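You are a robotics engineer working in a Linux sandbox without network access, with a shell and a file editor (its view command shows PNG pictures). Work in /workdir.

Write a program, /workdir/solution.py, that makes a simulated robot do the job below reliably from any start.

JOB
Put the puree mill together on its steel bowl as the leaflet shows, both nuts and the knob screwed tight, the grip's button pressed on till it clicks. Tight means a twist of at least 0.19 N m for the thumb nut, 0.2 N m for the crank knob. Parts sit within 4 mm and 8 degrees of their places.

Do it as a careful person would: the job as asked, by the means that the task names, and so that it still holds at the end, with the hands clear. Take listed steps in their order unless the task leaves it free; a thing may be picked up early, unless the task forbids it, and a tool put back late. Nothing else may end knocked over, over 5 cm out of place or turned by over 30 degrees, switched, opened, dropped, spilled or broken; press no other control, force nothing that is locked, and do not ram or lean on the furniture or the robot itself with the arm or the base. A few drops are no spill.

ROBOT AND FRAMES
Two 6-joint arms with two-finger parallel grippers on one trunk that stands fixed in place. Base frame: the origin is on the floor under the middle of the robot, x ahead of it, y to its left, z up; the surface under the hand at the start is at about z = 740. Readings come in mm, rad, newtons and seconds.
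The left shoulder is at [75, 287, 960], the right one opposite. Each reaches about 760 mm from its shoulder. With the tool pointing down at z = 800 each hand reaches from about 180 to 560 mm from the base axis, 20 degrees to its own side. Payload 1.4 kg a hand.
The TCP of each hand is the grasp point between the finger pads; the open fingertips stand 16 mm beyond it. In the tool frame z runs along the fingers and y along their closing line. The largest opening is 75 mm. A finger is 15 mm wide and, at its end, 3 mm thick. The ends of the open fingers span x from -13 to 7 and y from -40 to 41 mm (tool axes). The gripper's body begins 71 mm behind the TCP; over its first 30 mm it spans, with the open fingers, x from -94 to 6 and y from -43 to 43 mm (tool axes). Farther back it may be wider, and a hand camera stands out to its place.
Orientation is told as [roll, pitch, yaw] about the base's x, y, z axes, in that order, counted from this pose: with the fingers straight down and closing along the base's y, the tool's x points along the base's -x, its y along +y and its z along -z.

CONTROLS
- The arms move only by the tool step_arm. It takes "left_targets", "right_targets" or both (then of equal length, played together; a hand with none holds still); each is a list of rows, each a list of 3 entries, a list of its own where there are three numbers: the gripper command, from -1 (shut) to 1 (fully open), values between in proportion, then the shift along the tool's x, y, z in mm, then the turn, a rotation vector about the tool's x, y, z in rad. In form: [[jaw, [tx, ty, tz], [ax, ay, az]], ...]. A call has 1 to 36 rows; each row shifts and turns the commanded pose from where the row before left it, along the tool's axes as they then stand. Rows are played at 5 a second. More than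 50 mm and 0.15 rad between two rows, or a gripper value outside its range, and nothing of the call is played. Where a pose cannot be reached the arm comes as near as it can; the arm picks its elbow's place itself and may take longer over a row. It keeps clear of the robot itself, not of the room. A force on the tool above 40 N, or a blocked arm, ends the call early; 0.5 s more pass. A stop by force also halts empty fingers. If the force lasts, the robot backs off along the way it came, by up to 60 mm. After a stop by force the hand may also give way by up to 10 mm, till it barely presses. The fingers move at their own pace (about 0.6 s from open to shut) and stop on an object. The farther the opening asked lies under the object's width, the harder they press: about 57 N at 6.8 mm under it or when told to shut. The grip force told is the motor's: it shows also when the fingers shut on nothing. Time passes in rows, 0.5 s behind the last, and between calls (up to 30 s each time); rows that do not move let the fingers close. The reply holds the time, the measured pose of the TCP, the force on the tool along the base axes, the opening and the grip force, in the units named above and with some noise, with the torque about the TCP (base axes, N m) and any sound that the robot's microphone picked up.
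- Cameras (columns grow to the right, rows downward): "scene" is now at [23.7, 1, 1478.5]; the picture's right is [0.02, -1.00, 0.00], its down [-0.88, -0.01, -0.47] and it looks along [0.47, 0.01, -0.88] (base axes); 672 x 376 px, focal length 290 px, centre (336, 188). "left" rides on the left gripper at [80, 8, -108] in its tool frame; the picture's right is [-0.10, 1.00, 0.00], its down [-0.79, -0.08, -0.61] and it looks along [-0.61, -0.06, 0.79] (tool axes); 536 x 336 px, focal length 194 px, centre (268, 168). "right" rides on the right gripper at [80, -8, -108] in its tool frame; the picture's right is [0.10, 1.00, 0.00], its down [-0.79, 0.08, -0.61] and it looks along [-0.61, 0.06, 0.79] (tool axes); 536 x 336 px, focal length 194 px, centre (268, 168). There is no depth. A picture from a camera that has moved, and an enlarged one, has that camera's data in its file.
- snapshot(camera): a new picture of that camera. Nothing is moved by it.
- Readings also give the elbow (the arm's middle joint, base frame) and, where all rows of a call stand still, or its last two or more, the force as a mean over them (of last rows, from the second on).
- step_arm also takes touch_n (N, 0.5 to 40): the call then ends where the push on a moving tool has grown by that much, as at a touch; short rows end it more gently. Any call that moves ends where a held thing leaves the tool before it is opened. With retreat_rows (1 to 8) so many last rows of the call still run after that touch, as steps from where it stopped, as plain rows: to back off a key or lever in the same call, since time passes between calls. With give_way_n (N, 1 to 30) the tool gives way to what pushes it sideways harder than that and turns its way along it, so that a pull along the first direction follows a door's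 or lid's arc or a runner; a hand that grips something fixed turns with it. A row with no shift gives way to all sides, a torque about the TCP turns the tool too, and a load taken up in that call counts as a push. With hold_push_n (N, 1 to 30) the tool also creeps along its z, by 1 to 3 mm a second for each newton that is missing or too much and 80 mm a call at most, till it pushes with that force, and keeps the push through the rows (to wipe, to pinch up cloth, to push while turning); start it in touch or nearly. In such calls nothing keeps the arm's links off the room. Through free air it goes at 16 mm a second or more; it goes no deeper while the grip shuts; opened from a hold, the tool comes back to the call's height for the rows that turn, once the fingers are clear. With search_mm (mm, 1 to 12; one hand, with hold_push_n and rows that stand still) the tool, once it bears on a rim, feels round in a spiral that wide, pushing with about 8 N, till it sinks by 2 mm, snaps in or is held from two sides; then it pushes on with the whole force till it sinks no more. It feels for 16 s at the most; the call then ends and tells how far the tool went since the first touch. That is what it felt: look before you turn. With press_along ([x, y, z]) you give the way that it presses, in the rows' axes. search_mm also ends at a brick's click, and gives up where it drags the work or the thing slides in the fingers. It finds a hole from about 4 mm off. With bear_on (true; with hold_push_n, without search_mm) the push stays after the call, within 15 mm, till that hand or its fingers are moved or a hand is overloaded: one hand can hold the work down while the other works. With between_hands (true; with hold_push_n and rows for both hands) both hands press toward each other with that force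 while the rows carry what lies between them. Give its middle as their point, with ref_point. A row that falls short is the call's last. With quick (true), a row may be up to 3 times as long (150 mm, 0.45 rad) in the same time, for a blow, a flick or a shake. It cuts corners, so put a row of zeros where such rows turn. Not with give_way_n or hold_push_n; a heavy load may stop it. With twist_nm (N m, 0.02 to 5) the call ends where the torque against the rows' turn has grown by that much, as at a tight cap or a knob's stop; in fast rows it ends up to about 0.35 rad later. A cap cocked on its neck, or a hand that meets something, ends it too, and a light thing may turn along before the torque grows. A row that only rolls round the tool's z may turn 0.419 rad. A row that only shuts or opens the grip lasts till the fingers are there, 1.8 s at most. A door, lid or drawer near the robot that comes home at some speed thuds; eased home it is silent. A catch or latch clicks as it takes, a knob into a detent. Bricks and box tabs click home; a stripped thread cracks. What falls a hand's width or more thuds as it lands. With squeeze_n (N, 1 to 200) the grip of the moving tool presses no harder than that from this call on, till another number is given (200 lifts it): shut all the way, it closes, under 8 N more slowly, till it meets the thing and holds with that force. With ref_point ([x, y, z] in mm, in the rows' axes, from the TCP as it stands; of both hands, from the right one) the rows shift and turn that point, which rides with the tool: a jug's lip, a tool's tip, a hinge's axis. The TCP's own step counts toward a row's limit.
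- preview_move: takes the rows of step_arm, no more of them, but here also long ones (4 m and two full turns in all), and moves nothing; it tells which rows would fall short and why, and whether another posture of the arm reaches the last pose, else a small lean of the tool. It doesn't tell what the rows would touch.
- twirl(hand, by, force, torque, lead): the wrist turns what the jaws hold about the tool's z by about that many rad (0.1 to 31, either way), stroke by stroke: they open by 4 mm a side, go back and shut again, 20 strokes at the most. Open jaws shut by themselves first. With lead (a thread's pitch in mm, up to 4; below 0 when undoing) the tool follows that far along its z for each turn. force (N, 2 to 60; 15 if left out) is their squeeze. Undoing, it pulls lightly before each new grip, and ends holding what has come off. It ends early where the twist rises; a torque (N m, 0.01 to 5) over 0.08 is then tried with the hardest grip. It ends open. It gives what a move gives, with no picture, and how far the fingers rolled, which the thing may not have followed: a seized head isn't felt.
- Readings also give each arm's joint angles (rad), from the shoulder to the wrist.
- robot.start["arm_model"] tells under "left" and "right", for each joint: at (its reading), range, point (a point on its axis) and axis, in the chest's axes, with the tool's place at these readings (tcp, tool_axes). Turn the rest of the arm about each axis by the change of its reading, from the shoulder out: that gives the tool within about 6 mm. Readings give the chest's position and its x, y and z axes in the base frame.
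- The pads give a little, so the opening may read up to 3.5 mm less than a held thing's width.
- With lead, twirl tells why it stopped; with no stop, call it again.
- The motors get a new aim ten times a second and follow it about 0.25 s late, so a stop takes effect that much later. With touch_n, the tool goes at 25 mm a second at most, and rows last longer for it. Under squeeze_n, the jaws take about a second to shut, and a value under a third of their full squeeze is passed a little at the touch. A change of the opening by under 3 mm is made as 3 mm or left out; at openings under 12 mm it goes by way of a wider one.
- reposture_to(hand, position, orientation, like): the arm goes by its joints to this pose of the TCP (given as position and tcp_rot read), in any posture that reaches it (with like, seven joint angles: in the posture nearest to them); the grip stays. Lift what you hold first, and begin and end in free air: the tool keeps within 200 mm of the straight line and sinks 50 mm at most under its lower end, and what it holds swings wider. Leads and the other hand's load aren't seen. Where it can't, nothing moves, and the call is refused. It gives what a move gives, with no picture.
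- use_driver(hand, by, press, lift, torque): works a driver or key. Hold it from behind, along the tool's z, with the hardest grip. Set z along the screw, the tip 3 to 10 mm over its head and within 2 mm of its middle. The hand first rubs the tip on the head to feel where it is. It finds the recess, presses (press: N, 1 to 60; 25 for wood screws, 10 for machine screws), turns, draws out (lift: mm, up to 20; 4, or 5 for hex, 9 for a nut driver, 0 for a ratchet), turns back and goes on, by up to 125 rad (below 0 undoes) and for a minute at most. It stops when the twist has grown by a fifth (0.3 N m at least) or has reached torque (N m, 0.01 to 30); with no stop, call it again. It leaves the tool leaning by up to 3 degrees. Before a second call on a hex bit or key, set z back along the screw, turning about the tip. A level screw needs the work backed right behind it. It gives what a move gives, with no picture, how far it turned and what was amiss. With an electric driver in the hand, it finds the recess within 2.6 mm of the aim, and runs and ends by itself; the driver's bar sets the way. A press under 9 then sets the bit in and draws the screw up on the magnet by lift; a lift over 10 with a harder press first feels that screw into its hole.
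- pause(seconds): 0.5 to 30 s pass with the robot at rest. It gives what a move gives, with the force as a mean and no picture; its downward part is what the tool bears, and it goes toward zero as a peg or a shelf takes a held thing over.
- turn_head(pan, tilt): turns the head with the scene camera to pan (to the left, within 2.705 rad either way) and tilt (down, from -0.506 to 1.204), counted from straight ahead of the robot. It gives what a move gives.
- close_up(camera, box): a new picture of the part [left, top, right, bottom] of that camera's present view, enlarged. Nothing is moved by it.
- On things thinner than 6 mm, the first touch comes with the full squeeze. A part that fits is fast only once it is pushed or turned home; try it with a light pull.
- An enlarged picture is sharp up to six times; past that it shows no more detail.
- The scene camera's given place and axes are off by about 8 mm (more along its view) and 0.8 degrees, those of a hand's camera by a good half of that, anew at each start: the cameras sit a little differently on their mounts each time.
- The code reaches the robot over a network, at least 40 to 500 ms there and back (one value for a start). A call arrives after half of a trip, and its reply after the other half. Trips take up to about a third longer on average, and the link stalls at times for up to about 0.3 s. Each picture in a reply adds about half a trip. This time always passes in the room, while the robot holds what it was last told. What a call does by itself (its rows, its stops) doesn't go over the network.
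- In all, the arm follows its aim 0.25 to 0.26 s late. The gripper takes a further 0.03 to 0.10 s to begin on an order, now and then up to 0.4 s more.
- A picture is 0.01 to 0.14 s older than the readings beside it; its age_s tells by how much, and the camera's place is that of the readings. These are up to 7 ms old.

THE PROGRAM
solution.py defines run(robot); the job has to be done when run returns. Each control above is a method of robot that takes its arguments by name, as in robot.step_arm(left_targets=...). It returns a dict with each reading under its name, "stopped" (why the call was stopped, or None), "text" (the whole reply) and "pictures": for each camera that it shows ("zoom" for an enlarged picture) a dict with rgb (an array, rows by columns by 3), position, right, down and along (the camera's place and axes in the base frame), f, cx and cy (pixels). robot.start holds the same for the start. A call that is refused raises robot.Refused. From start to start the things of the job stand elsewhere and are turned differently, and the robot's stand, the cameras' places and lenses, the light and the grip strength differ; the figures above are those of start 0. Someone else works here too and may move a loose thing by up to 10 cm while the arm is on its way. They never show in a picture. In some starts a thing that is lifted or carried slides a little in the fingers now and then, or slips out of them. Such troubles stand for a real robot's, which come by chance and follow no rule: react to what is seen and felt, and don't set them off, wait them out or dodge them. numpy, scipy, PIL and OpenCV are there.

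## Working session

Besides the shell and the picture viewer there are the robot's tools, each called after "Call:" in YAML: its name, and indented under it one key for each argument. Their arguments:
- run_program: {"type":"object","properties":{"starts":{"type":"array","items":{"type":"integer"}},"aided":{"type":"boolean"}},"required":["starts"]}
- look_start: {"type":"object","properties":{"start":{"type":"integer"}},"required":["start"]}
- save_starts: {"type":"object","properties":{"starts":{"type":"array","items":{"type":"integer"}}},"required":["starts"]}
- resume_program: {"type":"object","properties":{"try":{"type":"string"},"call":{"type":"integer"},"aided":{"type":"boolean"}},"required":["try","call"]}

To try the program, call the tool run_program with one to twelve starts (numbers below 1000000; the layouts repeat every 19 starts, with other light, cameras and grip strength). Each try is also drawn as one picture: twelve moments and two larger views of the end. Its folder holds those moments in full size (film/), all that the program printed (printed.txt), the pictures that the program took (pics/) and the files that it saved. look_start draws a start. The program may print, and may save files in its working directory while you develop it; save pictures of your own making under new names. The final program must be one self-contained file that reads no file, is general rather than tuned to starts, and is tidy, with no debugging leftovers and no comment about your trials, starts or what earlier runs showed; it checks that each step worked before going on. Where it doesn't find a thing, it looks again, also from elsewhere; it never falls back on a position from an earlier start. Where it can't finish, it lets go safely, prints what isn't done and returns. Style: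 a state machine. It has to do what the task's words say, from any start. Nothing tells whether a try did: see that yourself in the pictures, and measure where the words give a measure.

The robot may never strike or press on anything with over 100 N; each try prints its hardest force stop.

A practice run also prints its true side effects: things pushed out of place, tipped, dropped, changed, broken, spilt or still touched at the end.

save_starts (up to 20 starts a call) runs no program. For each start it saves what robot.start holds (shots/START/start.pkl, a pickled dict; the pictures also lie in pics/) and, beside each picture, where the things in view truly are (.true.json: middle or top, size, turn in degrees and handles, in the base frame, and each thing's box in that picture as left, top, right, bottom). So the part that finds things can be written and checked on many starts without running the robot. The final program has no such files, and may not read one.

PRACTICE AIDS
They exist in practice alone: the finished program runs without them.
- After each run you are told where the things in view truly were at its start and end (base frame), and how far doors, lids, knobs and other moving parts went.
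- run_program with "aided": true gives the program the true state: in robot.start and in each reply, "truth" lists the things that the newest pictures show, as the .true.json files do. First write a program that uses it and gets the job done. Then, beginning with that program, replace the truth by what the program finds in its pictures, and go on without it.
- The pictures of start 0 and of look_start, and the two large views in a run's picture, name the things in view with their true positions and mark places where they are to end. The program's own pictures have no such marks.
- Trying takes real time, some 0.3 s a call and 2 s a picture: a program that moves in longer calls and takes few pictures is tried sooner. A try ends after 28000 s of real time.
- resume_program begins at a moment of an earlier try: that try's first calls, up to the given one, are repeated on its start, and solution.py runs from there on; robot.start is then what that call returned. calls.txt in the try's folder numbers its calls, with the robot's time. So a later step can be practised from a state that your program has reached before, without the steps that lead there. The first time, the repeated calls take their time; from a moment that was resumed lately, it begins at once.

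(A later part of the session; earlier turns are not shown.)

```bash
cd /workdir && cat src/70_plan.py src/80_skills.py
```

```text
# ---------------------------------------------------------------- planning

Transfer = collections.namedtuple("Transfer", "cost arm part grasp goal")


class Plan:
    """Where the mill is built, so that both arms reach it upright, and how each part gets there."""

    LEANS = np.array([0, 12, 24, -12, 36, 46]) * DEG
    KEEP_OUT = 88

    def __init__(self, bench):
        self.bench = bench
        self.costs = {}
        self.station = None
        free = self.free_radii([thing for thing in bench.standing() if thing not in bench.parts])
        spots = [(x, y) for x in range(300, 421, 10) for y in range(-130, 131, 10) if free(x, y) > 76]
        for spot in sorted(spots, key=self.station_cost):
            self.station = upright(*spot)
            if all(self.can_screw(part) for part in bench.parts if part.threaded):
                return
        raise Setback("there is no place to build the mill")

    def free_radii(self, things):
        """A function that tells how far a spot is from these things and from the table's edges."""
        free = self.bench.top.copy()
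        for thing in things:
            cells = (thing.points()[:, :2] - TableMap.CORNER) / Overview.CELL
            cv2.fillConvexPoly(free, cv2.convexHull(cells[:, ::-1].astype(np.int32)), 0)
        radii = Overview.CELL * cv2.distanceTransform(free, cv2.DIST_L2, 5)
        return lambda x, y: radii[tuple(((x, y) - TableMap.CORNER) // Overview.CELL)]

    def distances(self, spot):
        return [norm(arm.kinematics.base[:2] - spot) for arm in self.bench.arms]

    def blocks(self, part, spot):
        return part.name != "bowl" and not part.perched and norm(part.points()[:, :2] - spot).min() < self.KEEP_OUT

    def station_cost(self, spot):
        near, far = sorted(self.distances(spot))
        blockers = [part for part in self.bench.parts if part.pose is not None and self.blocks(part, spot)]
        knob = self.bench.things["knob"].pose
        hand_over = knob is not None and (knob[1, 3] > 0) != (spot[1] > 0)
        return sum(0.7 + part.radius / 40 for part in blockers) + 1.5 * hand_over + (max(near - 385, 0) / 20) ** 2 \
            + (max(far - 410, 0) / 35) ** 2 + (max(330 - spot[0], 0) / 20) ** 2

    # ------------------------------------------------------------ places on the mill

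    def fitters(self, part):
        """The arms that may put the part on."""
        if part.name == "knob":
            return [self.bench.arms[np.argmin(self.distances(self.station[:2, 3] - (0, 1)))]]
        return [arm for arm in self.bench.arms if not part.threaded or part.name.startswith(arm.side)]

    def expected(self, part):
        return part.pose if part.mounted else self.seat(part)

    def seat(self, part):
        """Where the part belongs.  The studs point sideways, the crank toward the arm that will hold it."""
        if part.host is None:
            return self.station
        host = self.expected(self.bench.things[part.host])
        holder = self.bench.other(*self.fitters(self.bench.things["knob"]))
        crank = bearing(holder.kinematics.base - self.station[:3, 3])
        yaw = {"hopper": np.pi / 2, "paddle": crank + np.pi / 2,
               "crank": crank + wrapped(yaw_of(host) - crank, np.pi / 2)}.get(part.name, yaw_of(host))
        return upright(*apply(host, part.place), yaw)

    def bodies_before(self, part):
        """All things as they will stand when it is the part's turn."""
        earlier = self.bench.parts[:self.bench.parts.index(part)]
        return [(one.shape, self.expected(one)) for one in earlier] + self.bench.bodies(part, *earlier)

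    def brace(self, part):
        """The pose and width of the other hand's grip that keeps the work from turning with a threaded part."""
        if part.name == "knob":
            return self.expected(self.bench.things["crank"]) @ pinch((44, 0, 5), np.pi, 80 * DEG), 22
        hopper = self.expected(self.bench.things["hopper"]) @ spun(bearing(part.place))
        return hopper @ backed(tool_pose((-88, 0, 59), 0, 42 * DEG), 14), 30

    def turning(self, arm, part, seat, roll):
        """The tool's pose round a threaded part."""
        return pinch(seat[:3, 3] + part.tip_z * UP, bearing(seat[:3, 3] - arm.kinematics.base) + roll, 0)

    def stroke(self, part):
        """The rolls between which the hand can turn a threaded part without meeting anything."""
        (arm,), seat, (brace, width) = self.fitters(part), self.seat(part), self.brace(part)
        holder, bodies = self.bench.other(arm).balls(brace, width), self.bodies_before(part)
        rolls = np.linspace(-1.8, 1.8, 25)

        def free(roll):
            pose = self.turning(arm, part, seat, roll)
            balls = arm.balls(pose, part.span)
            return arm.slack(shifted(pose, part.hover * UP)) > 0.08 and min(room(balls, bodies), gap_between(balls, holder)) > 3

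        run = max((list(run) for is_free, run in itertools.groupby(rolls, free) if is_free), key=len, default=[0])
        return run[0], run[-1]

    def can_screw(self, part):
        holder, (brace, width) = self.bench.other(*self.fitters(part)), self.brace(part)
        return all(holder.slack(pose) > 0.1 and room(holder.balls(pose, width), []) > 12
                   for pose in (brace, backed(brace, 40))) and np.ptp(self.stroke(part)) > 1.5

    def watch_pose(self, arm, poses):
        """From where the arm can watch the mill while the other one goes through these poses."""
        point, worker = self.expected(self.bench.parts[0])[:3, 3] + 150 * UP, self.bench.other(arm)
        taken = np.vstack([worker.loaded_balls(pose) for pose in poses])
        for distance, aside in itertools.product(range(335, 460, 30), (0, 25)):
            yaw = bearing(point - arm.kinematics.base) - aside * DEG * SIDES[arm.side]
            pose = tool_pose((0, 0, 0), yaw, 42 * DEG)
            eye = point + distance * unit(0.42 * UP - heading(yaw))
            pose = shifted(pose, eye - apply(pose, arm.mount[:3, 3]))
            balls = arm.balls(pose, FULL_OPENING)
            if arm.slack(pose) > 0.12 and min(room(balls, self.bench.bodies()), gap_between(balls, taken)) > 24:
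                return pose
        raise Setback(f"the {arm.side} arm has no place to watch from")

    # ------------------------------------------------------------ grasps

    def hand_cost(self, arm, part, pose, grasp, rise, bodies):
        """How awkward it is to grasp the part at this pose and to lift it by rise; infinite if it can't be done."""
        tool = pose @ grasp
        key = (arm.side, part.name, len(bodies), *np.round(tool, 2).ravel(), round(yaw_of(pose) * part.period, 1))
        if key not in self.costs:
            way = [tool, part.approach(tool), shifted(tool, rise * UP)]
            slack = min(arm.kinematics.slack(step) for step in way)
            gap = 0.0
            if slack > -0.2:
                give = arm.kinematics.give(tool, pose[:3, 3], part.weight)
                slack = min(arm.slack(step) for step in (*way[:2], nudged(way[2], -give)))
            if slack > 0.07:
                hands = [arm.balls(step, part.span) for step in way[:2]]
                balls = np.vstack([*hands, np.pad(part.points(shifted(pose, rise * UP)), ((0, 0), (0, 1)))])
                swept = np.vstack([balls + (0, 0, up, 0) for up in range(0, 140, 15)])
                gap = min(room(swept, bodies), room(balls, []) - 8, room(hands[0], [(part.shape, pose)]) + 3)
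            self.costs[key] = 0.5 * max(9 - gap, 0) + 12 * max(0.25 - slack, 0) if gap > 3.5 else np.inf
        return self.costs[key]

    def transfer(self, part, start, arms, goals, mounting=False):
        """The best way to bring the part from start to one of the goals, which come with costs; or None."""
        bodies = self.bodies_before(part) if mounting else self.bench.bodies(part)
        precise = mounting and part.host is not None
        leans = self.LEANS[:1 if part.threaded else 4] if precise else self.LEANS
        options = []
        for arm, lean in itertools.product(arms, leans):
            roll, liked = arm.kinematics.roll, -0.6 * SIDES[arm.side] * precise
            for grasp in part.grasps(lean):
                if arm.kinematics.slack(start @ grasp) > -0.2:
                    cost = 5 * abs(lean) + roll(start @ grasp) ** 2
                    options += [Transfer(cost + extra + (1 + precise) * (roll(goal @ grasp) - liked) ** 2, arm, part, grasp, goal)
                                for extra, goal in goals]
        best = Transfer(25, *[None] * 4)
        for option in sorted(options, key=lambda one: one.cost):
            cost, arm, _, grasp, goal = option
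            if cost >= best.cost:
                break
            cost += self.hand_cost(arm, part, start, grasp, 25, bodies)
            if cost < best.cost:
                cost += self.hand_cost(arm, part, goal, grasp, part.hover if mounting else 25, bodies)
            if cost < best.cost:
                best = option._replace(cost=cost)
        return best if best.arm else None

    def mounting(self, part, start):
        if part.name == "paddle":
            turns = [(4 * (quarter > 0), quarter * np.pi / 2) for quarter in range(4)]
        else:
            turns = [(0, yaw) for yaw in np.arange(0, 6.2, part.period or ALL_ROUND[1])]
        seat = self.seat(part)
        return self.transfer(part, start, self.fitters(part), [(extra, seat @ spun(yaw)) for extra, yaw in turns], True)

    def free_spots(self, part, wish, keep_out):
        """Some spots, well apart, where the part can be put down; the nearest to the wish first."""
        free = self.free_radii(self.bench.standing(part))
        spots = [np.array((x, y)) for x in range(230, 600, 15) for y in range(-630, 631, 15)
                 if free(x, y) > part.radius + 24 and norm(self.station[:2, 3] - (x, y)) > keep_out]
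        chosen = []
        for spot in sorted(spots, key=lambda one: norm(one - wish) - min(free(*one) - part.radius, 50)):
            if len(chosen) < 10 and all(norm(spot - other) > 45 for other in chosen):
                chosen.append(spot)
                yield spot

    def aside(self, arm, part):
        return self.free_spots(part, arm.kinematics.base[:2] + (340, 0), self.KEEP_OUT + part.radius + 30)

    def relocation(self, part):
        """A move to where the part can be fetched from later, if need be into the other arm's reach; or None."""
        for arm in sorted(self.bench.arms, key=lambda one: (one not in self.fitters(part),
                                                            norm(one.kinematics.base - part.pose[:3, 3]))):
            if not self.transfer(part, part.pose, [arm], [(0, part.pose)]):
                continue
            final = arm in self.fitters(part)
            for spot in self.aside(arm, part) if final else self.free_spots(part, (300, -40 * SIDES[arm.side]), 0):
                goals = []
                for goal in (upright(*spot, yaw=yaw) for yaw in ALL_ROUND[::2]):
                    if part.period or not goals:
                        onward = self.mounting(part, goal) if final else self.transfer(part, goal, self.fitters(part), [(0, goal)])
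                    goals.append((onward.cost / 2 if onward else np.inf, goal))
                move = self.transfer(part, part.pose, [arm], goals)
                if move:
                    return move
        return None

    def next_transfer(self):
        """A move that clears the station or brings a part within reach, else the next mounting; and which it is."""
        self.costs.clear()
        loose = [part for part in self.bench.parts if not part.mounted]
        known = [part for part in loose if part.pose is not None]
        blockers = [part for part in known if not self.bench.mill and self.blocks(part, self.station[:2, 3])]
        stranded = (part for part in known if part not in blockers and not self.mounting(part, part.pose))
        for part in itertools.chain(blockers, stranded):
            if move := self.relocation(part):
                return move, False
        if blockers:
            raise Setback(f"the {blockers[0].name} is in the way")
        if move := self.mounting(loose[0], loose[0].pose):
            return move, True
        raise Setback(f"the {loose[0].name} cannot be reached")


# ---------------------------------------------------------------- handwork

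PITCH = 1.0
TIGHT, TIGHT_ENOUGH = 0.36, 0.27


def take(bench, arm, part, grasp):
    """Closes the fingers on the part, after a look at where it is now."""
    above = part.approach(part.pose @ grasp)
    arm.set_jaws(part.span)
    bench.make_way(arm, part.pose @ grasp)
    bench.travel(arm, above, shake=True)
    views = bench.close_ups([arm], part.points())
    if not bench.measure(part, views, (3, 3, 0, 0, 0, 0.04), (7, 7, 0, 0, 0, 0.2)):
        part.pose = None
        raise Setback(f"the {part.name} is no longer where it was seen")
    if norm(part.approach(part.pose @ grasp)[:2, 3] - arm.pose[:2, 3]) > 4:
        arm.shake_to(part.approach(part.pose @ grasp))
    bench.settle(arm, part.pose @ grasp, 1.5)
    arm.set_jaws(0)
    if not arm.grips(part.width):
        arm.set_jaws(part.span)
        arm.move(part.approach(part.pose @ grasp), pace=12)
        raise Setback(f"the fingers missed the {part.name}")
    arm.held, arm.hold = part, inverse(grasp)


def lift(arm, rise):
    pose, arm.load = arm.pose, arm.held.weight
    arm.move(pose, shifted(pose, rise * UP), pace=8)


def confirm_hold(arm):
    if not arm.grips(arm.held.width):
        raise Setback(f"the {arm.held.name} slipped")


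def let_go(arm, rise):
    """Opens the fingers and lifts them off the part."""
    part, pose, arm.load = arm.held, arm.pose, 0.0
    part.pose, arm.held = pose @ arm.hold, None
    arm.move(pose, pace=4)
    arm.set_jaws(part.span)
    arm.move(arm.within_reach(shifted(pose, rise * UP)), pace=12)


def set_down(bench, arm, goal):
    part, tool = arm.held, goal @ inverse(arm.hold)
    bench.make_way(arm, tool)
    bench.travel(arm, shifted(tool, 20 * UP), shake=True)
    confirm_hold(arm)
    bench.locate_hand(arm)
    arm.move(shifted(tool, -4 * UP), pace=4)
    let_go(arm, part.height - part.tip_z + 14)
    part.pose = goal


def wind(arm, pose, roll, sink=0.0, step=0.3, **options):
    """Turns the hand about the upright axis of the pose, to that roll, while it sinks a little."""
    start = pose @ inverse(arm.hold)
    offset = arm.kinematics.roll(start)
    first, last = arm.kinematics.roll(arm.pose) - offset, roll - offset
    shares = np.linspace(0, 1, int(abs(last - first) / step) + 2)[1:]
    return arm.move(*(shifted(pose, -share * sink * UP) @ spun(first + share * (last - first)) @ inverse(arm.hold)
                      for share in shares), spin=0.44, quick=True, **options)


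def work_down(bench, arm, seat):
    """Lowers the held part with a light circling; returns whether it got home, or as far as its catch."""
    part, tool = arm.held, seat @ inverse(arm.hold)
    swing = {"crank": 1.2 * DEG, "bar": 0.3 * DEG}.get(part.name, 0.0)

    def height():
        return (arm.pose @ arm.hold)[2, 3] - seat[2, 3]

    def circle(top, bottom, rows, sway):
        command = arm.command_for(shifted(tool, bottom * UP)) @ arm.hold
        arm.play([shifted(command, rise * UP + sway * heading(1.5 * row)) @ spun(sway * swing * np.sin(0.6 * row)) @ inverse(arm.hold)
                  for row, rise in enumerate(np.linspace(top - bottom, 0, rows))] + [command @ inverse(arm.hold)])

    aim = now = height()
    sways = [4.0, 3.2, 2.4]
    while True:
        top, aim = aim, max(now - (12 if now > part.entry - 14 or swing else 30), part.catch - 3)
        circle(top, aim, 12, 2.4)
        now = height()
        trace("down", round(aim, 1), round(now, 1))
        while now > max(aim + 3.5, part.catch + 1.5):
            bench.locate_hand(arm)
            now = height()
            trace("stuck", round(now, 1))
            if now < part.catch + 2.2 or not sways:
                return now < part.catch + 2.2
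            aim = now - 6
            arm.move(shifted(tool, (now + 5) * UP), pace=4)
            circle(now + 2, aim, 30, sways.pop())
            now = height()
        if aim <= part.catch - 3:
            return True


def brace(bench, arm, pose, width):
    """Takes hold of the mill, to keep it from turning."""
    arm.opening = width + 20
    arm.shake_to(*arm.kinematics.sweep(arm.pose, backed(pose, 60))[1::2], backed(pose, 30))
    bench.locate_hand(arm)
    bench.settle(arm, pose, 1.3)
    arm.set_jaws(0)
    if not arm.grips(width):
        raise Setback(f"the {arm.side} hand has no hold on the mill")


def unbrace(arm, pose, width):
    arm.set_jaws(width + 20)
    arm.move(backed(pose, 60), pace=12)


def tighten(arm, pose, last_roll, idle):
    """Turns on in small steps with the hardest grip; returns the greatest twist beyond that of idle turning."""
    arm.set_jaws(0)
    roll, twist = arm.kinematics.roll(arm.pose), 0.0
    while twist < TIGHT and roll > last_roll:
        roll -= 0.1 if twist > 0.1 else 0.25
        wind(arm, pose, max(roll, last_roll))
        twist = max(twist, arm.reading("wrist_torque")[2] - idle)
        trace("tighten", round(roll, 2), arm.reading("wrist_torque")[2], round(idle, 2), change_between(arm.command, arm.read))
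    return twist


def screw_down(bench, plan, arm):
    """Runs the held part down its thread stroke by stroke and tightens it; returns the twist reached."""
    part = arm.held
    low, high = plan.stroke(part)
    part.pose, arm.held, arm.load = upright(*(arm.pose @ arm.hold)[:3, 3]), None, 0.0
    idle, twist, seated = [], 0.0, False
    for stroke in range(int(2 * np.pi * (part.catch + 3) / PITCH / (high - low))):
        travel = PITCH * (high - low) / (2 * np.pi)
        if seated:
            twist = tighten(arm, part.pose, low, np.median(idle or [0.1]))
        else:
            arm.set_jaws(part.width - 5)
            seated = wind(arm, part.pose, low, travel, twist_nm=0.2)
            idle += [] if seated else [arm.reading("wrist_torque")[2]]
        trace("stroke", stroke, seated, round(arm.kinematics.roll(arm.pose), 2), arm.reading("wrist_torque")[2], arm.reading("gripper_width"), arm.reading("gripper_force"), arm.reply["stopped"])
        arm.set_jaws(part.span)
        if twist >= TIGHT_ENOUGH:
            return twist
        part.pose = shifted(part.pose, -min(travel, max(part.pose[2, 3] - plan.seat(part)[2, 3], 0)) * UP)
        arm.hold = inverse(plan.turning(arm, part, part.pose, 0)) @ part.pose
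        if stroke == 0:
            bench.locate_hand(arm)
        wind(arm, part.pose, high, step=0.4)
        if seated or stroke % 3 == 0:
            if not bench.measure(part, bench.close_ups(bench.arms, part.points()), (1.5, 1.5, 0.7, 0, 0, 0), (4, 4, 2, 0, 0, 0)):
                raise Setback(f"the {part.name} is not on its thread")
            trace("nut", change_between(plan.seat(part), part.pose)[:3], arm.pose[:3, 3] - part.pose[:3, 3])
    raise Setback(f"the {part.name} does not come tight")


def press_on(arm, seat):
    """Pushes the held part straight down, harder and harder, till it clicks."""
    tool, clicked = seat @ inverse(arm.hold), False
    for push in range(8, 37, 7):
        arm.load = -push
        arm.move(tool, pace=5)
        trace("press", push, arm.reading("ft_force"), change_between(tool, arm.pose), arm.reply.get("heard"))
        if clicked := "click" in str(arm.reply.get("heard")):
            break
    arm.load = 0.0
    arm.move(tool, pace=10)
    return clicked
```

```bash
cd /workdir && cat src/90_machine.py dev/mock.py dev/why.py dev/lib.py dev/base.py dev/ed.py dev/prep.py
```

```text
# ---------------------------------------------------------------- the state machine

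State = enum.Enum("State", "CALIBRATE SEARCH CHOOSE RELOCATE FETCH ALIGN INSERT SCREW PRESS CHECK RECOVER FINISH END")


class Assembly:
    """Each state is the method of its name, which returns the next state."""

    MOST_SETBACKS = 14
    MOST_RELOCATIONS = 30
    MOST_INSERTS = 4

    def __init__(self, robot):
        self.robot = robot
        self.bench = Bench(robot)
        self.plan = self.move = self.seat = None
        self.setbacks = self.relocations = self.inserts = 0
        self.fastened = set()

    def run(self, state=State.CALIBRATE):
        while state is not State.END:
            try:
                state = getattr(self, state.name.lower())()
            except (Setback, self.robot.Refused) as setback:
                print(f"Setback: {setback}.")
                self.setbacks += 1
                if self.setbacks > self.MOST_SETBACKS:
                    state = State.FINISH
                elif state is not State.CALIBRATE:
                    state = State.RECOVER

    @property
    def next_part(self):
        return next((part for part in self.bench.parts if not part.mounted), None)

    def calibrate(self):
        self.bench.adjust_map(self.bench.map_table())
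        self.bench.survey()
        return State.SEARCH

    def search(self):
        """Looks with the hands' cameras for parts that the scene camera doesn't show."""
        bench = self.bench
        for arm, azimuth in itertools.product(bench.arms, (15, -20, -50)):
            missing = [part for part in bench.parts if part.pose is None]
            if missing:
                polar = (400, azimuth * DEG * SIDES[arm.side], 990, -0.4 * SIDES[arm.side], 0, -15 * DEG, 0)
                bench.travel(arm, arm.within_reach(arm.kinematics.from_polar(polar)))
                view = arm.look(bench.table)
                bench.take_stock(Overview(view, [view]), missing)
        if self.next_part and self.next_part.pose is None:
            raise Setback(f"the {self.next_part.name} is nowhere to be seen")
        return State.CHOOSE

    def choose(self):
        if self.next_part is None:
            return State.FINISH
        if self.next_part.pose is None:
            return State.RECOVER
        self.plan = self.plan or Plan(self.bench)
        self.move, mounting = self.plan.next_transfer()
        return State.FETCH if mounting else State.RELOCATE

    def relocate(self):
        _, arm, part, grasp, goal = self.move
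        self.relocations += 1
        if self.relocations > self.MOST_RELOCATIONS:
            return State.FINISH
        take(self.bench, arm, part, grasp)
        lift(arm, part.hover if part.perched else 25)
        set_down(self.bench, arm, goal)
        return State.CHOOSE

    def fetch(self):
        _, arm, part, grasp, self.seat = self.move
        take(self.bench, arm, part, grasp)
        self.inserts = 0
        offset = part.pose[:3, 3] - self.seat[:3, 3]
        if part.catch and norm(offset[:2]) < 4 and abs(offset[2]) < part.catch + 2:
            return State.SCREW if part.threaded else State.PRESS
        lift(arm, max(part.hover - offset[2], 10) if part.perched else 25)
        if part.host is not None:
            return State.ALIGN
        set_down(self.bench, arm, self.seat)
        return State.CHECK

    def post_watch(self):
        """Brings the idle hand to where its camera sees the work from the side."""
        _, arm, part, grasp, goal = self.move
        poses = [shifted(goal @ grasp, rise * UP) for rise in (0, part.hover)]
        if part.threaded:
            poses += [self.plan.turning(arm, part, goal, roll) for roll in np.linspace(*self.plan.stroke(part), 7)]
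        watcher = self.bench.other(arm)
        pose = self.plan.watch_pose(watcher, [arm.pose, *poses])
        if norm(change_between(watcher.pose, pose) * (1, 1, 1, 200, 200, 200)) > 20:
            self.bench.travel(watcher, pose)
            watcher.set_jaws(FULL_OPENING)

    def align(self):
        """Holds the part over its place and measures both with two cameras."""
        bench, (_, arm, part, _, _) = self.bench, self.move
        hover = shifted(self.seat, part.hover * UP) @ inverse(arm.hold)
        if self.inserts:
            arm.shake_to(hover, pace=8)
        else:
            bench.travel(arm, hover, shake=True)
        self.post_watch()
        confirm_hold(arm)
        points = [part.points(arm.pose @ arm.hold), part.points(shifted(self.seat, (part.entry - 15) * UP))]
        views = bench.close_ups(bench.arms, np.vstack(points))
        if not bench.measure_hold(arm, views) or tilt_of(arm.pose @ arm.hold) > 15 * DEG:
            raise Setback(f"the {part.name} does not lie well in the fingers")
        spin = yaw_of(self.seat) - yaw_of(self.plan.seat(part))
        if not bench.measure(bench.things[part.host], views, (2, 2, 0.5, 0, 0, 0.02), (7, 7, 0.5, 0, 0, 0.2)):
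            raise Setback(f"the {part.host} is no longer where it was seen")
        self.seat = self.plan.seat(part) @ spun(spin)
        return State.INSERT

    def insert(self):
        bench, (_, arm, part, _, _) = self.bench, self.move
        seat = self.seat
        if part.threaded:
            roll = self.plan.stroke(part)[1]
            wind(arm, shifted(seat, part.hover * UP), roll, 5)
            bench.locate_hand(arm)
            seat = seat @ spun(roll - arm.kinematics.roll(seat @ inverse(arm.hold)))
        bench.settle(arm, shifted(seat, (part.entry + 4.5) * UP) @ inverse(arm.hold), 0.8)
        home = work_down(bench, arm, seat)
        confirm_hold(arm)
        if not home:
            self.inserts += 1
            arm.move(shifted(seat, part.hover * UP) @ inverse(arm.hold), pace=6)
            if self.inserts == self.MOST_INSERTS:
                raise Setback(f"the {part.name} does not go on")
            return State.ALIGN
        if part.catch:
            return State.SCREW if part.threaded else State.PRESS
        let_go(arm, self.clear_rise(part))
        return State.CHECK

    @staticmethod
    def clear_rise(part):
        return max(part.hover, part.height + 14) - part.tip_z

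    def screw(self):
        _, arm, part, _, _ = self.move
        holder, grip = self.bench.other(arm), self.plan.brace(part)
        self.post_watch()
        try:
            brace(self.bench, holder, *grip)
            print(f"The {part.name} is tightened with {screw_down(self.bench, self.plan, arm):.2f} N m.")
            self.fastened.add(part)
        finally:
            arm.held = part
            let_go(arm, self.clear_rise(part))
            unbrace(holder, *grip)
        return State.CHECK

    def press(self):
        _, arm, part, _, _ = self.move
        if press_on(arm, self.seat):
            print(f"The {part.name} clicked.")
            self.fastened.add(part)
        let_go(arm, self.clear_rise(part))
        return State.CHECK

    def check(self):
        """Looks whether the part that was let go sits in its place."""
        bench, part = self.bench, self.move.part
        self.post_watch()
        seat = self.plan.seat(part)
        if part.period == np.pi and abs(wrapped(yaw_of(part.pose) - yaw_of(seat))) > np.pi / 2:
            part.pose = part.pose @ spun(np.pi)
        part.pose = upright(*part.pose[:3, 3], yaw_of(part.pose))
        views = bench.close_ups(bench.arms, part.points())
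        free = np.array([1, 1, 1, 1, 1, 1] if part.host else [1, 1, 0, 0, 0, 0])
        if not bench.measure(part, views, free * (2.5, 2.5, 2.5, 0.015, 0.015, 0.04), free * (6, 6, 6, 0.05, 0.05, 0.08)):
            part.pose = None
            raise Setback(f"the {part.name} is not on the mill")
        offset = part.pose[:3, 3] - seat[:3, 3]
        trace("check", part.name, offset, round(tilt_of(part.pose) / DEG, 1), round(wrapped(yaw_of(part.pose) - yaw_of(seat)) / DEG, 1))
        if norm(offset[:2]) > (6 if part.host else 15) or abs(offset[2]) > 2.2 or tilt_of(part.pose) > 5 * DEG:
            self.fastened.discard(part)
            raise Setback(f"the {part.name} is not home")
        if part.catch and part not in self.fastened:
            raise Setback(f"the {part.name} is not fast")
        part.pose = upright(*part.pose[:2, 3], seat[2, 3] + offset[2] / 3, yaw_of(part.pose))
        part.mounted = True
        print(f"The {part.name} is in place.")
        return State.CHOOSE

    def free_hands(self):
        """Puts down what is still held and brings both arms out of the way."""
        for arm in self.bench.arms:
            if arm.held and arm.reading("gripper_width") < 2:
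                arm.held.pose, arm.held, arm.load = None, None, 0.0
            if arm.held:
                self.put_aside(arm)
        for arm in sorted(self.bench.arms, key=lambda one: -abs(one.pose[1, 3])):
            self.bench.park(arm)

    def put_aside(self, arm):
        part = arm.held
        offset = (arm.pose @ arm.hold)[:3, 3] - self.plan.seat(part)[:3, 3]
        if part.host and norm(offset[:2]) < 4 and offset[2] < part.entry - 4:
            let_go(arm, self.clear_rise(part))
            return
        for spot in self.plan.aside(arm, part):
            goal = min((upright(*spot, yaw=yaw) for yaw in ALL_ROUND),
                       key=lambda pose: abs(arm.kinematics.roll(pose @ inverse(arm.hold))))
            if self.plan.hand_cost(arm, part, goal, inverse(arm.hold), 25, self.bench.bodies()) < np.inf:
                set_down(self.bench, arm, goal)
                return
        raise Setback(f"there is no place to put the {part.name} down")

    def recover(self):
        self.free_hands()
        self.bench.picture_scene()
        self.bench.survey()
        return State.SEARCH

    def finish(self):
        try:
            self.free_hands()
        except (Setback, self.robot.Refused) as setback:
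            print(f"The hands may not be clear: {setback}.")
        missing = [part.name for part in self.bench.parts if not part.mounted]
        print(f"Not done: {', '.join(missing)}." if missing else "The mill is assembled.")
        return State.END


def run(robot):
    Assembly(robot).run()
from lib import *
class MockRobot:
    class Refused(Exception): pass
    def __init__(s,start):
        s.start=start;s.r={k:v for k,v in start.items() if k not in('pictures','truth')};s.r.update(text='',stopped=None,heard='click');s.n=0;s.calls=0
        s.T={h:frame(Rotation.from_euler('xyz',start[h+'_tcp_rot']).as_matrix()@TOOL_DOWN,start[h+'_position']) for h in SIDES}
    def out(s):
        s.calls+=1
        for h,T in s.T.items(): s.r[h+'_position']=T[:3,3].copy();s.r[h+'_tcp_rot']=Rotation.from_matrix(T[:3,:3]@TOOL_DOWN).as_euler('xyz')
        return dict(s.r)
    def step_arm(s,**k):
        for h in SIDES:
            rows=k.get(h+'_targets',[])
            assert len(rows)<=36
            for j,t,a in rows:
                assert norm(np.array(t))<=50*(3 if k.get('quick') else 1) and norm(np.array(a))<=.15*(3 if k.get('quick') else 1)
                s.T[h]=s.T[h]@frame(turn(a),t);s.r[h+'_gripper_width']=max(12,(j+1)*37.5);s.r['time']+=.2;s.r[h+'_wrist_torque']=[0,0,.6 if j==-1 else .1]
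        s.n+='twist_nm' in k;s.r['stopped']='twist' if 'twist_nm' in k and s.n%10==0 else None
        s.r['time']=round(s.r['time']+.7,1)
        return s.out()
    def __getattr__(s,n): return lambda **k:s.out()
class FakeFit:
    def __init__(s,shapes,guess,views,spread,others=()): s.pose=s.guess=guess;s.change=np.zeros(6);s.score=.7;s.seen=300
fake=types.SimpleNamespace(matched=([1],[1]),pose=I4)
mill.Fit=FakeFit;Arm.look=lambda *a:fake;mill.close_up=lambda *a,**k:fake;Arm.grips=lambda *a:True;mill.trace=lambda *a:0
Bench.picture_scene=Bench.survey=lambda s:None
_wd=mill.work_down
def wd(b,arm,seat): _wd(b,arm,seat);arm.move(seat@inverse(arm.hold));return True
mill.work_down=wd
def make(s):
    m=MockRobot(pickle.load(open('/workdir/shots/0/start.pkl','rb')));A=Assembly(m);b=A.bench
    poses,b.top,arms=pickle.load(open(f'/workdir/dev/lay{s}.pkl','rb'))
    for n,p in poses.items(): b.things[n].pose=p if p is not None else upright(412,-78)
    for a,x in zip(b.arms,arms): a.mount,a.error.samples,a.error.weights=x;a.move(tool_pose((260,400*SIDES[a.side],1000)))
    return A
out=[]
def say(t):
    if 'in place' not in t and 'tightened' not in t and 'click' not in t and 'assembled' not in t: out.append(t[:70])
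mill.print=say;Assembly.MOST_SETBACKS=1
_nt=Plan.next_transfer
def nt(p):
    m,mount=_nt(p);k=m.arm.kinematics;lean=round(-k.to_polar(m.part.pose@m.grasp)[5]/DEG)
    if not mount or m.cost>LIM: out.append(f"{m.arm.side[0].upper()}:{m.part.name.replace('left ','l').replace('right ','r')}{'' if mount else '>'+'%d,%d'%tuple(m.goal[:2,3])}"+(f"(c{m.cost:.0f} l{lean} r{k.roll(m.part.pose@m.grasp):.1f},{k.roll(m.goal@m.grasp):.1f})" if m.cost>LIM else ''))
    return m,mount
Plan.next_transfer=nt;LIM=float(os.environ.get('LIM',7))
if __name__=='__main__':
    for s in map(int,sys.argv[1:]):
        out.clear();A=make(s);t=time.time();A.run(State.CHOOSE)
        print(s,f'cpu{time.time()-t:.0f} t{A.robot.r["time"]:.0f}',A.plan and A.plan.station[:2,3],*out,flush=True)
from mock import *
_route=Bench.route
def route(b,arm,goal):
    r=_route(b,arm,goal)
    if r is None:
        k=arm.kinematics;print('no route',arm.side,arm.held and arm.held.name,k.to_polar(arm.pose),'->',k.to_polar(goal),'other',b.other(arm).pose[:3,3],'room',[round(b.room_on_the_way(arm,p),1) for p in(arm.pose,goal)],'slack',[round(arm.slack(p),2) for p in(arm.pose,goal)])
        _r,_s=b.room_on_the_way,arm.slack;log=[]
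        b.room_on_the_way=lambda a,p:log.append(('room',p[:3,3].round(),round(_r(a,p),1))) or _r(a,p)
        arm.slack=lambda p:log.append(('slack',p[:3,3].round(),round(_s(p),2))) or _s(p)
        _w=arm.within_reach;n=[0]
        def w(p):
            if n[0]%4==0 and 0<n[0]<4*int(os.environ.get('N',7)): print('   ',*log[-1])
            n[0]+=1;return _w(p)
        arm.within_reach=w;_route(b,arm,goal);sys.exit()
    return r
Bench.route=route
A=make(int(sys.argv[1]));A.run(State.CHOOSE);print(out)
import glob,sys,types,pickle,time,os,json
_src=''.join(open(f).read() for f in sorted(glob.glob('/workdir/src/*.py')))
open('/workdir/dev/_mill_%d.py'%os.getpid(),'w').write(_src); os.replace('/workdir/dev/_mill_%d.py'%os.getpid(),'/workdir/dev/mill.py')
sys.dont_write_bytecode=True
import mill
from mill import *
from base import Log
np.set_printoptions(precision=2,suppress=True,linewidth=200)
def show(c): return np.r_[c[:3],c[3:]/DEG]
def load(run):
    d=glob.glob('/workdir/runs/%03d_*'%int(run))[0]
    return pickle.load(open(d+'/log.pkl','rb'))
def save_img(ims,cols=2,name='/workdir/m.png'):
    h=max(i.shape[0] for i in ims);w=max(i.shape[1] for i in ims)
    W=np.zeros((h*((len(ims)+cols-1)//cols),w*cols,3),np.uint8)
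    for j,i in enumerate(ims): W[h*(j//cols):h*(j//cols)+i.shape[0],w*(j%cols):w*(j%cols)+i.shape[1]]=i if i.ndim==3 else i[...,None]
    cv2.imwrite(name,W[...,::-1])
I4=np.eye(4)
def bright(rgb,gain=1.25,gamma=.75): return np.clip(255*(rgb/255.*gain)**gamma,0,255).astype(np.uint8)
def overlay(view,bodies,others=(),size=(536,400),crop=True,label='',margin=12):
    t=EdgeTrack(view,bodies,others)
    px=view.project(t.points)
    lo,hi=(px.min(0)-margin,px.max(0)+margin) if crop and len(px) else (np.zeros(2),view.size-1.)
    s=np.min(np.array(size)/(hi-lo)); o=(lo+hi)/2-np.array(size)/2/s
    im=cv2.warpAffine(bright(view.rgb),np.array([[s,0,-o[0]*s],[0,s,-o[1]*s]]),size,flags=cv2.INTER_CUBIC)
    for p in np.round((px-o)*s).astype(int):
        if 0<=p[0]<size[0] and 0<=p[1]<size[1]: im[p[1],p[0]:p[0]+2]=(255,0,255) if im[p[1],p[0],0]<im[p[1],p[0],1]+30. else (0,255,255)
    cv2.putText(im,str(label),(3,12),0,.45,(255,255,0))
    return im
def plane(v,o,ex,ey,xr,yr,s,step=10,gain=1.25,gamma=.75):
    X,Y=np.meshgrid(np.arange(xr[0],xr[1],1/s),np.arange(yr[1],yr[0],-1/s))
    uv=v.project(np.array(o)+X[...,None]*ex+Y[...,None]*ey).astype(np.float32)
    im=bright(cv2.remap(v.rgb,uv[...,0],uv[...,1],cv2.INTER_CUBIC),gain,gamma)
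    ov=im.copy()
    for x in range(int(np.ceil(xr[0]/step))*step,int(xr[1]),step):
        u=int(round((x-xr[0])*s)); cv2.line(ov,(u,0),(u,im.shape[0]),(0,0,255),1); cv2.putText(im,str(x),(u+1,10),0,.35,(255,255,0))
    for y in range(int(np.ceil(yr[0]/step))*step,int(yr[1]),step):
        u=int(round((yr[1]-y)*s)); cv2.line(ov,(0,u),(im.shape[1],u),(0,0,255),1); cv2.putText(im,str(y),(0,u-1),0,.35,(255,255,0))
    return cv2.addWeighted(im,.8,ov,.2,0)
def side(v,o,xr,yr,s,step=5,**k):
    o=np.array(o,float);return plane(v,o,unit(np.cross(o-v.pose[:3,3],UP)),UP,xr,yr,s,step,**k)
import numpy as np, pickle, time
from scipy.spatial.transform import Rotation as Rot
R0=np.diag([-1.,1,-1])
np.set_printoptions(precision=2,suppress=True,linewidth=200)
def rot_of(rpy): return Rot.from_euler('xyz',rpy).as_matrix()@R0
def T_(R,p):
    T=np.eye(4);T[:3,:3]=R;T[:3,3]=p;return T
def pose(x,y,z,yaw=0,tilt=0):
    return T_(Rot.from_euler('yz',[-tilt,yaw],degrees=True).as_matrix()@R0,[x,y,z])
def read(r,h): return T_(rot_of(r[h+'_tcp_rot']),r[h+'_position'])
def diff(A,B):
    return np.r_[A[:3,3]-B[:3,3],np.degrees(Rot.from_matrix(A[:3,:3]@B[:3,:3].T).as_rotvec())]
def rows_to(A,B,jaw=1,step=40,ang=0.13):
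    p0,Ra,p1,Rb=A[:3,3],A[:3,:3],B[:3,3],B[:3,:3]
    rv=Rot.from_matrix(Ra.T@Rb).as_rotvec()
    n=int(max(1,np.ceil(np.linalg.norm(p1-p0)/step),np.ceil(np.linalg.norm(rv)/ang)))
    rows=[];R=Ra
    for i in range(n):
        rows.append([jaw,(R.T@(p1-p0)/n).tolist(),(rv/n).tolist()])
        R=R@Rot.from_rotvec(rv/n).as_matrix()
    return rows
def fk(m,q,chest=(0,0,960)):
    T=np.eye(4)
    for p,a,q0,qq in zip(m['point'],m['axis'],m['at'],q):
        a=np.array(a,float);p=np.array(p,float)
        if not a.any(): continue
        R=Rot.from_rotvec(a/np.linalg.norm(a)*(qq-q0)).as_matrix()
        T=T@T_(R,p-R@p)
    Rt=Rot.from_matrix(np.array(m['tool_axes']).T).as_matrix()
    return T_(np.eye(3),chest)@T@T_(Rt,m['tcp'])
class Log:
    def __init__(s,robot): s.r=robot;s.log=[('start',{},robot.start)];s.start=robot.start;s.Refused=robot.Refused
    def __getattr__(s,n):
        def f(**k):
            t=time.time();r=getattr(s.r,n)(**k);r['wall']=time.time()-t;s.log.append((n,k,r));return r
        return f
    def note(s,*a): s.log.append(('note',a,None))
    def save(s): pickle.dump(s.log,open('log.pkl','wb'))
def sub(p,*pairs):
    import glob
    p=glob.glob('/workdir/src/%s*'%p)[0];s=open(p).read()
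    for a,b in pairs:
        assert s.count(a)==1,(p,a,s.count(a))
        s=s.replace(a,b)
    open(p,'w').write(s)
def between(p,a,b,new):
    import glob
    p=glob.glob('/workdir/src/%s*'%p)[0];s=open(p).read()
    assert s.count(a)==1,(a,s.count(a));i=s.index(a);j=s.index(b,i+1) if b else len(s)
    open(p,'w').write(s[:i]+new+s[j:])
from lib import *
mill.trace=lambda *a:0
class Up(pickle.Unpickler):
    def persistent_load(s,i): return None
View.__setstate__=lambda v,d:v.__dict__.update(d,edge_cache={})
for s in map(int,sys.argv[1:]):
    o,sights,tr=Up(open(glob.glob('/workdir/runs/02[456]_start%d/survey.pkl'%s)[0],'rb')).load()
    b=Bench(types.SimpleNamespace(start=pickle.load(open('/workdir/shots/0/start.pkl','rb'))));b.scene,b.tiles=o.scene,o.tiles
    for a,x in zip(b.arms,o.arms): a.mount=x.mount;a.reply=x.reply
    b.adjust_map([(b.arms[a.side=='right'],*r) for a,*r in sights]);b.survey()
    print(s,[n for n,t in b.things.items() if t.pose is None],end=' ')
    pickle.dump(({n:t.pose for n,t in b.things.items()},b.top,[(a.mount,a.error.samples,a.error.weights) for a in b.arms]),open(f'lay{s}.pkl','wb'))
```

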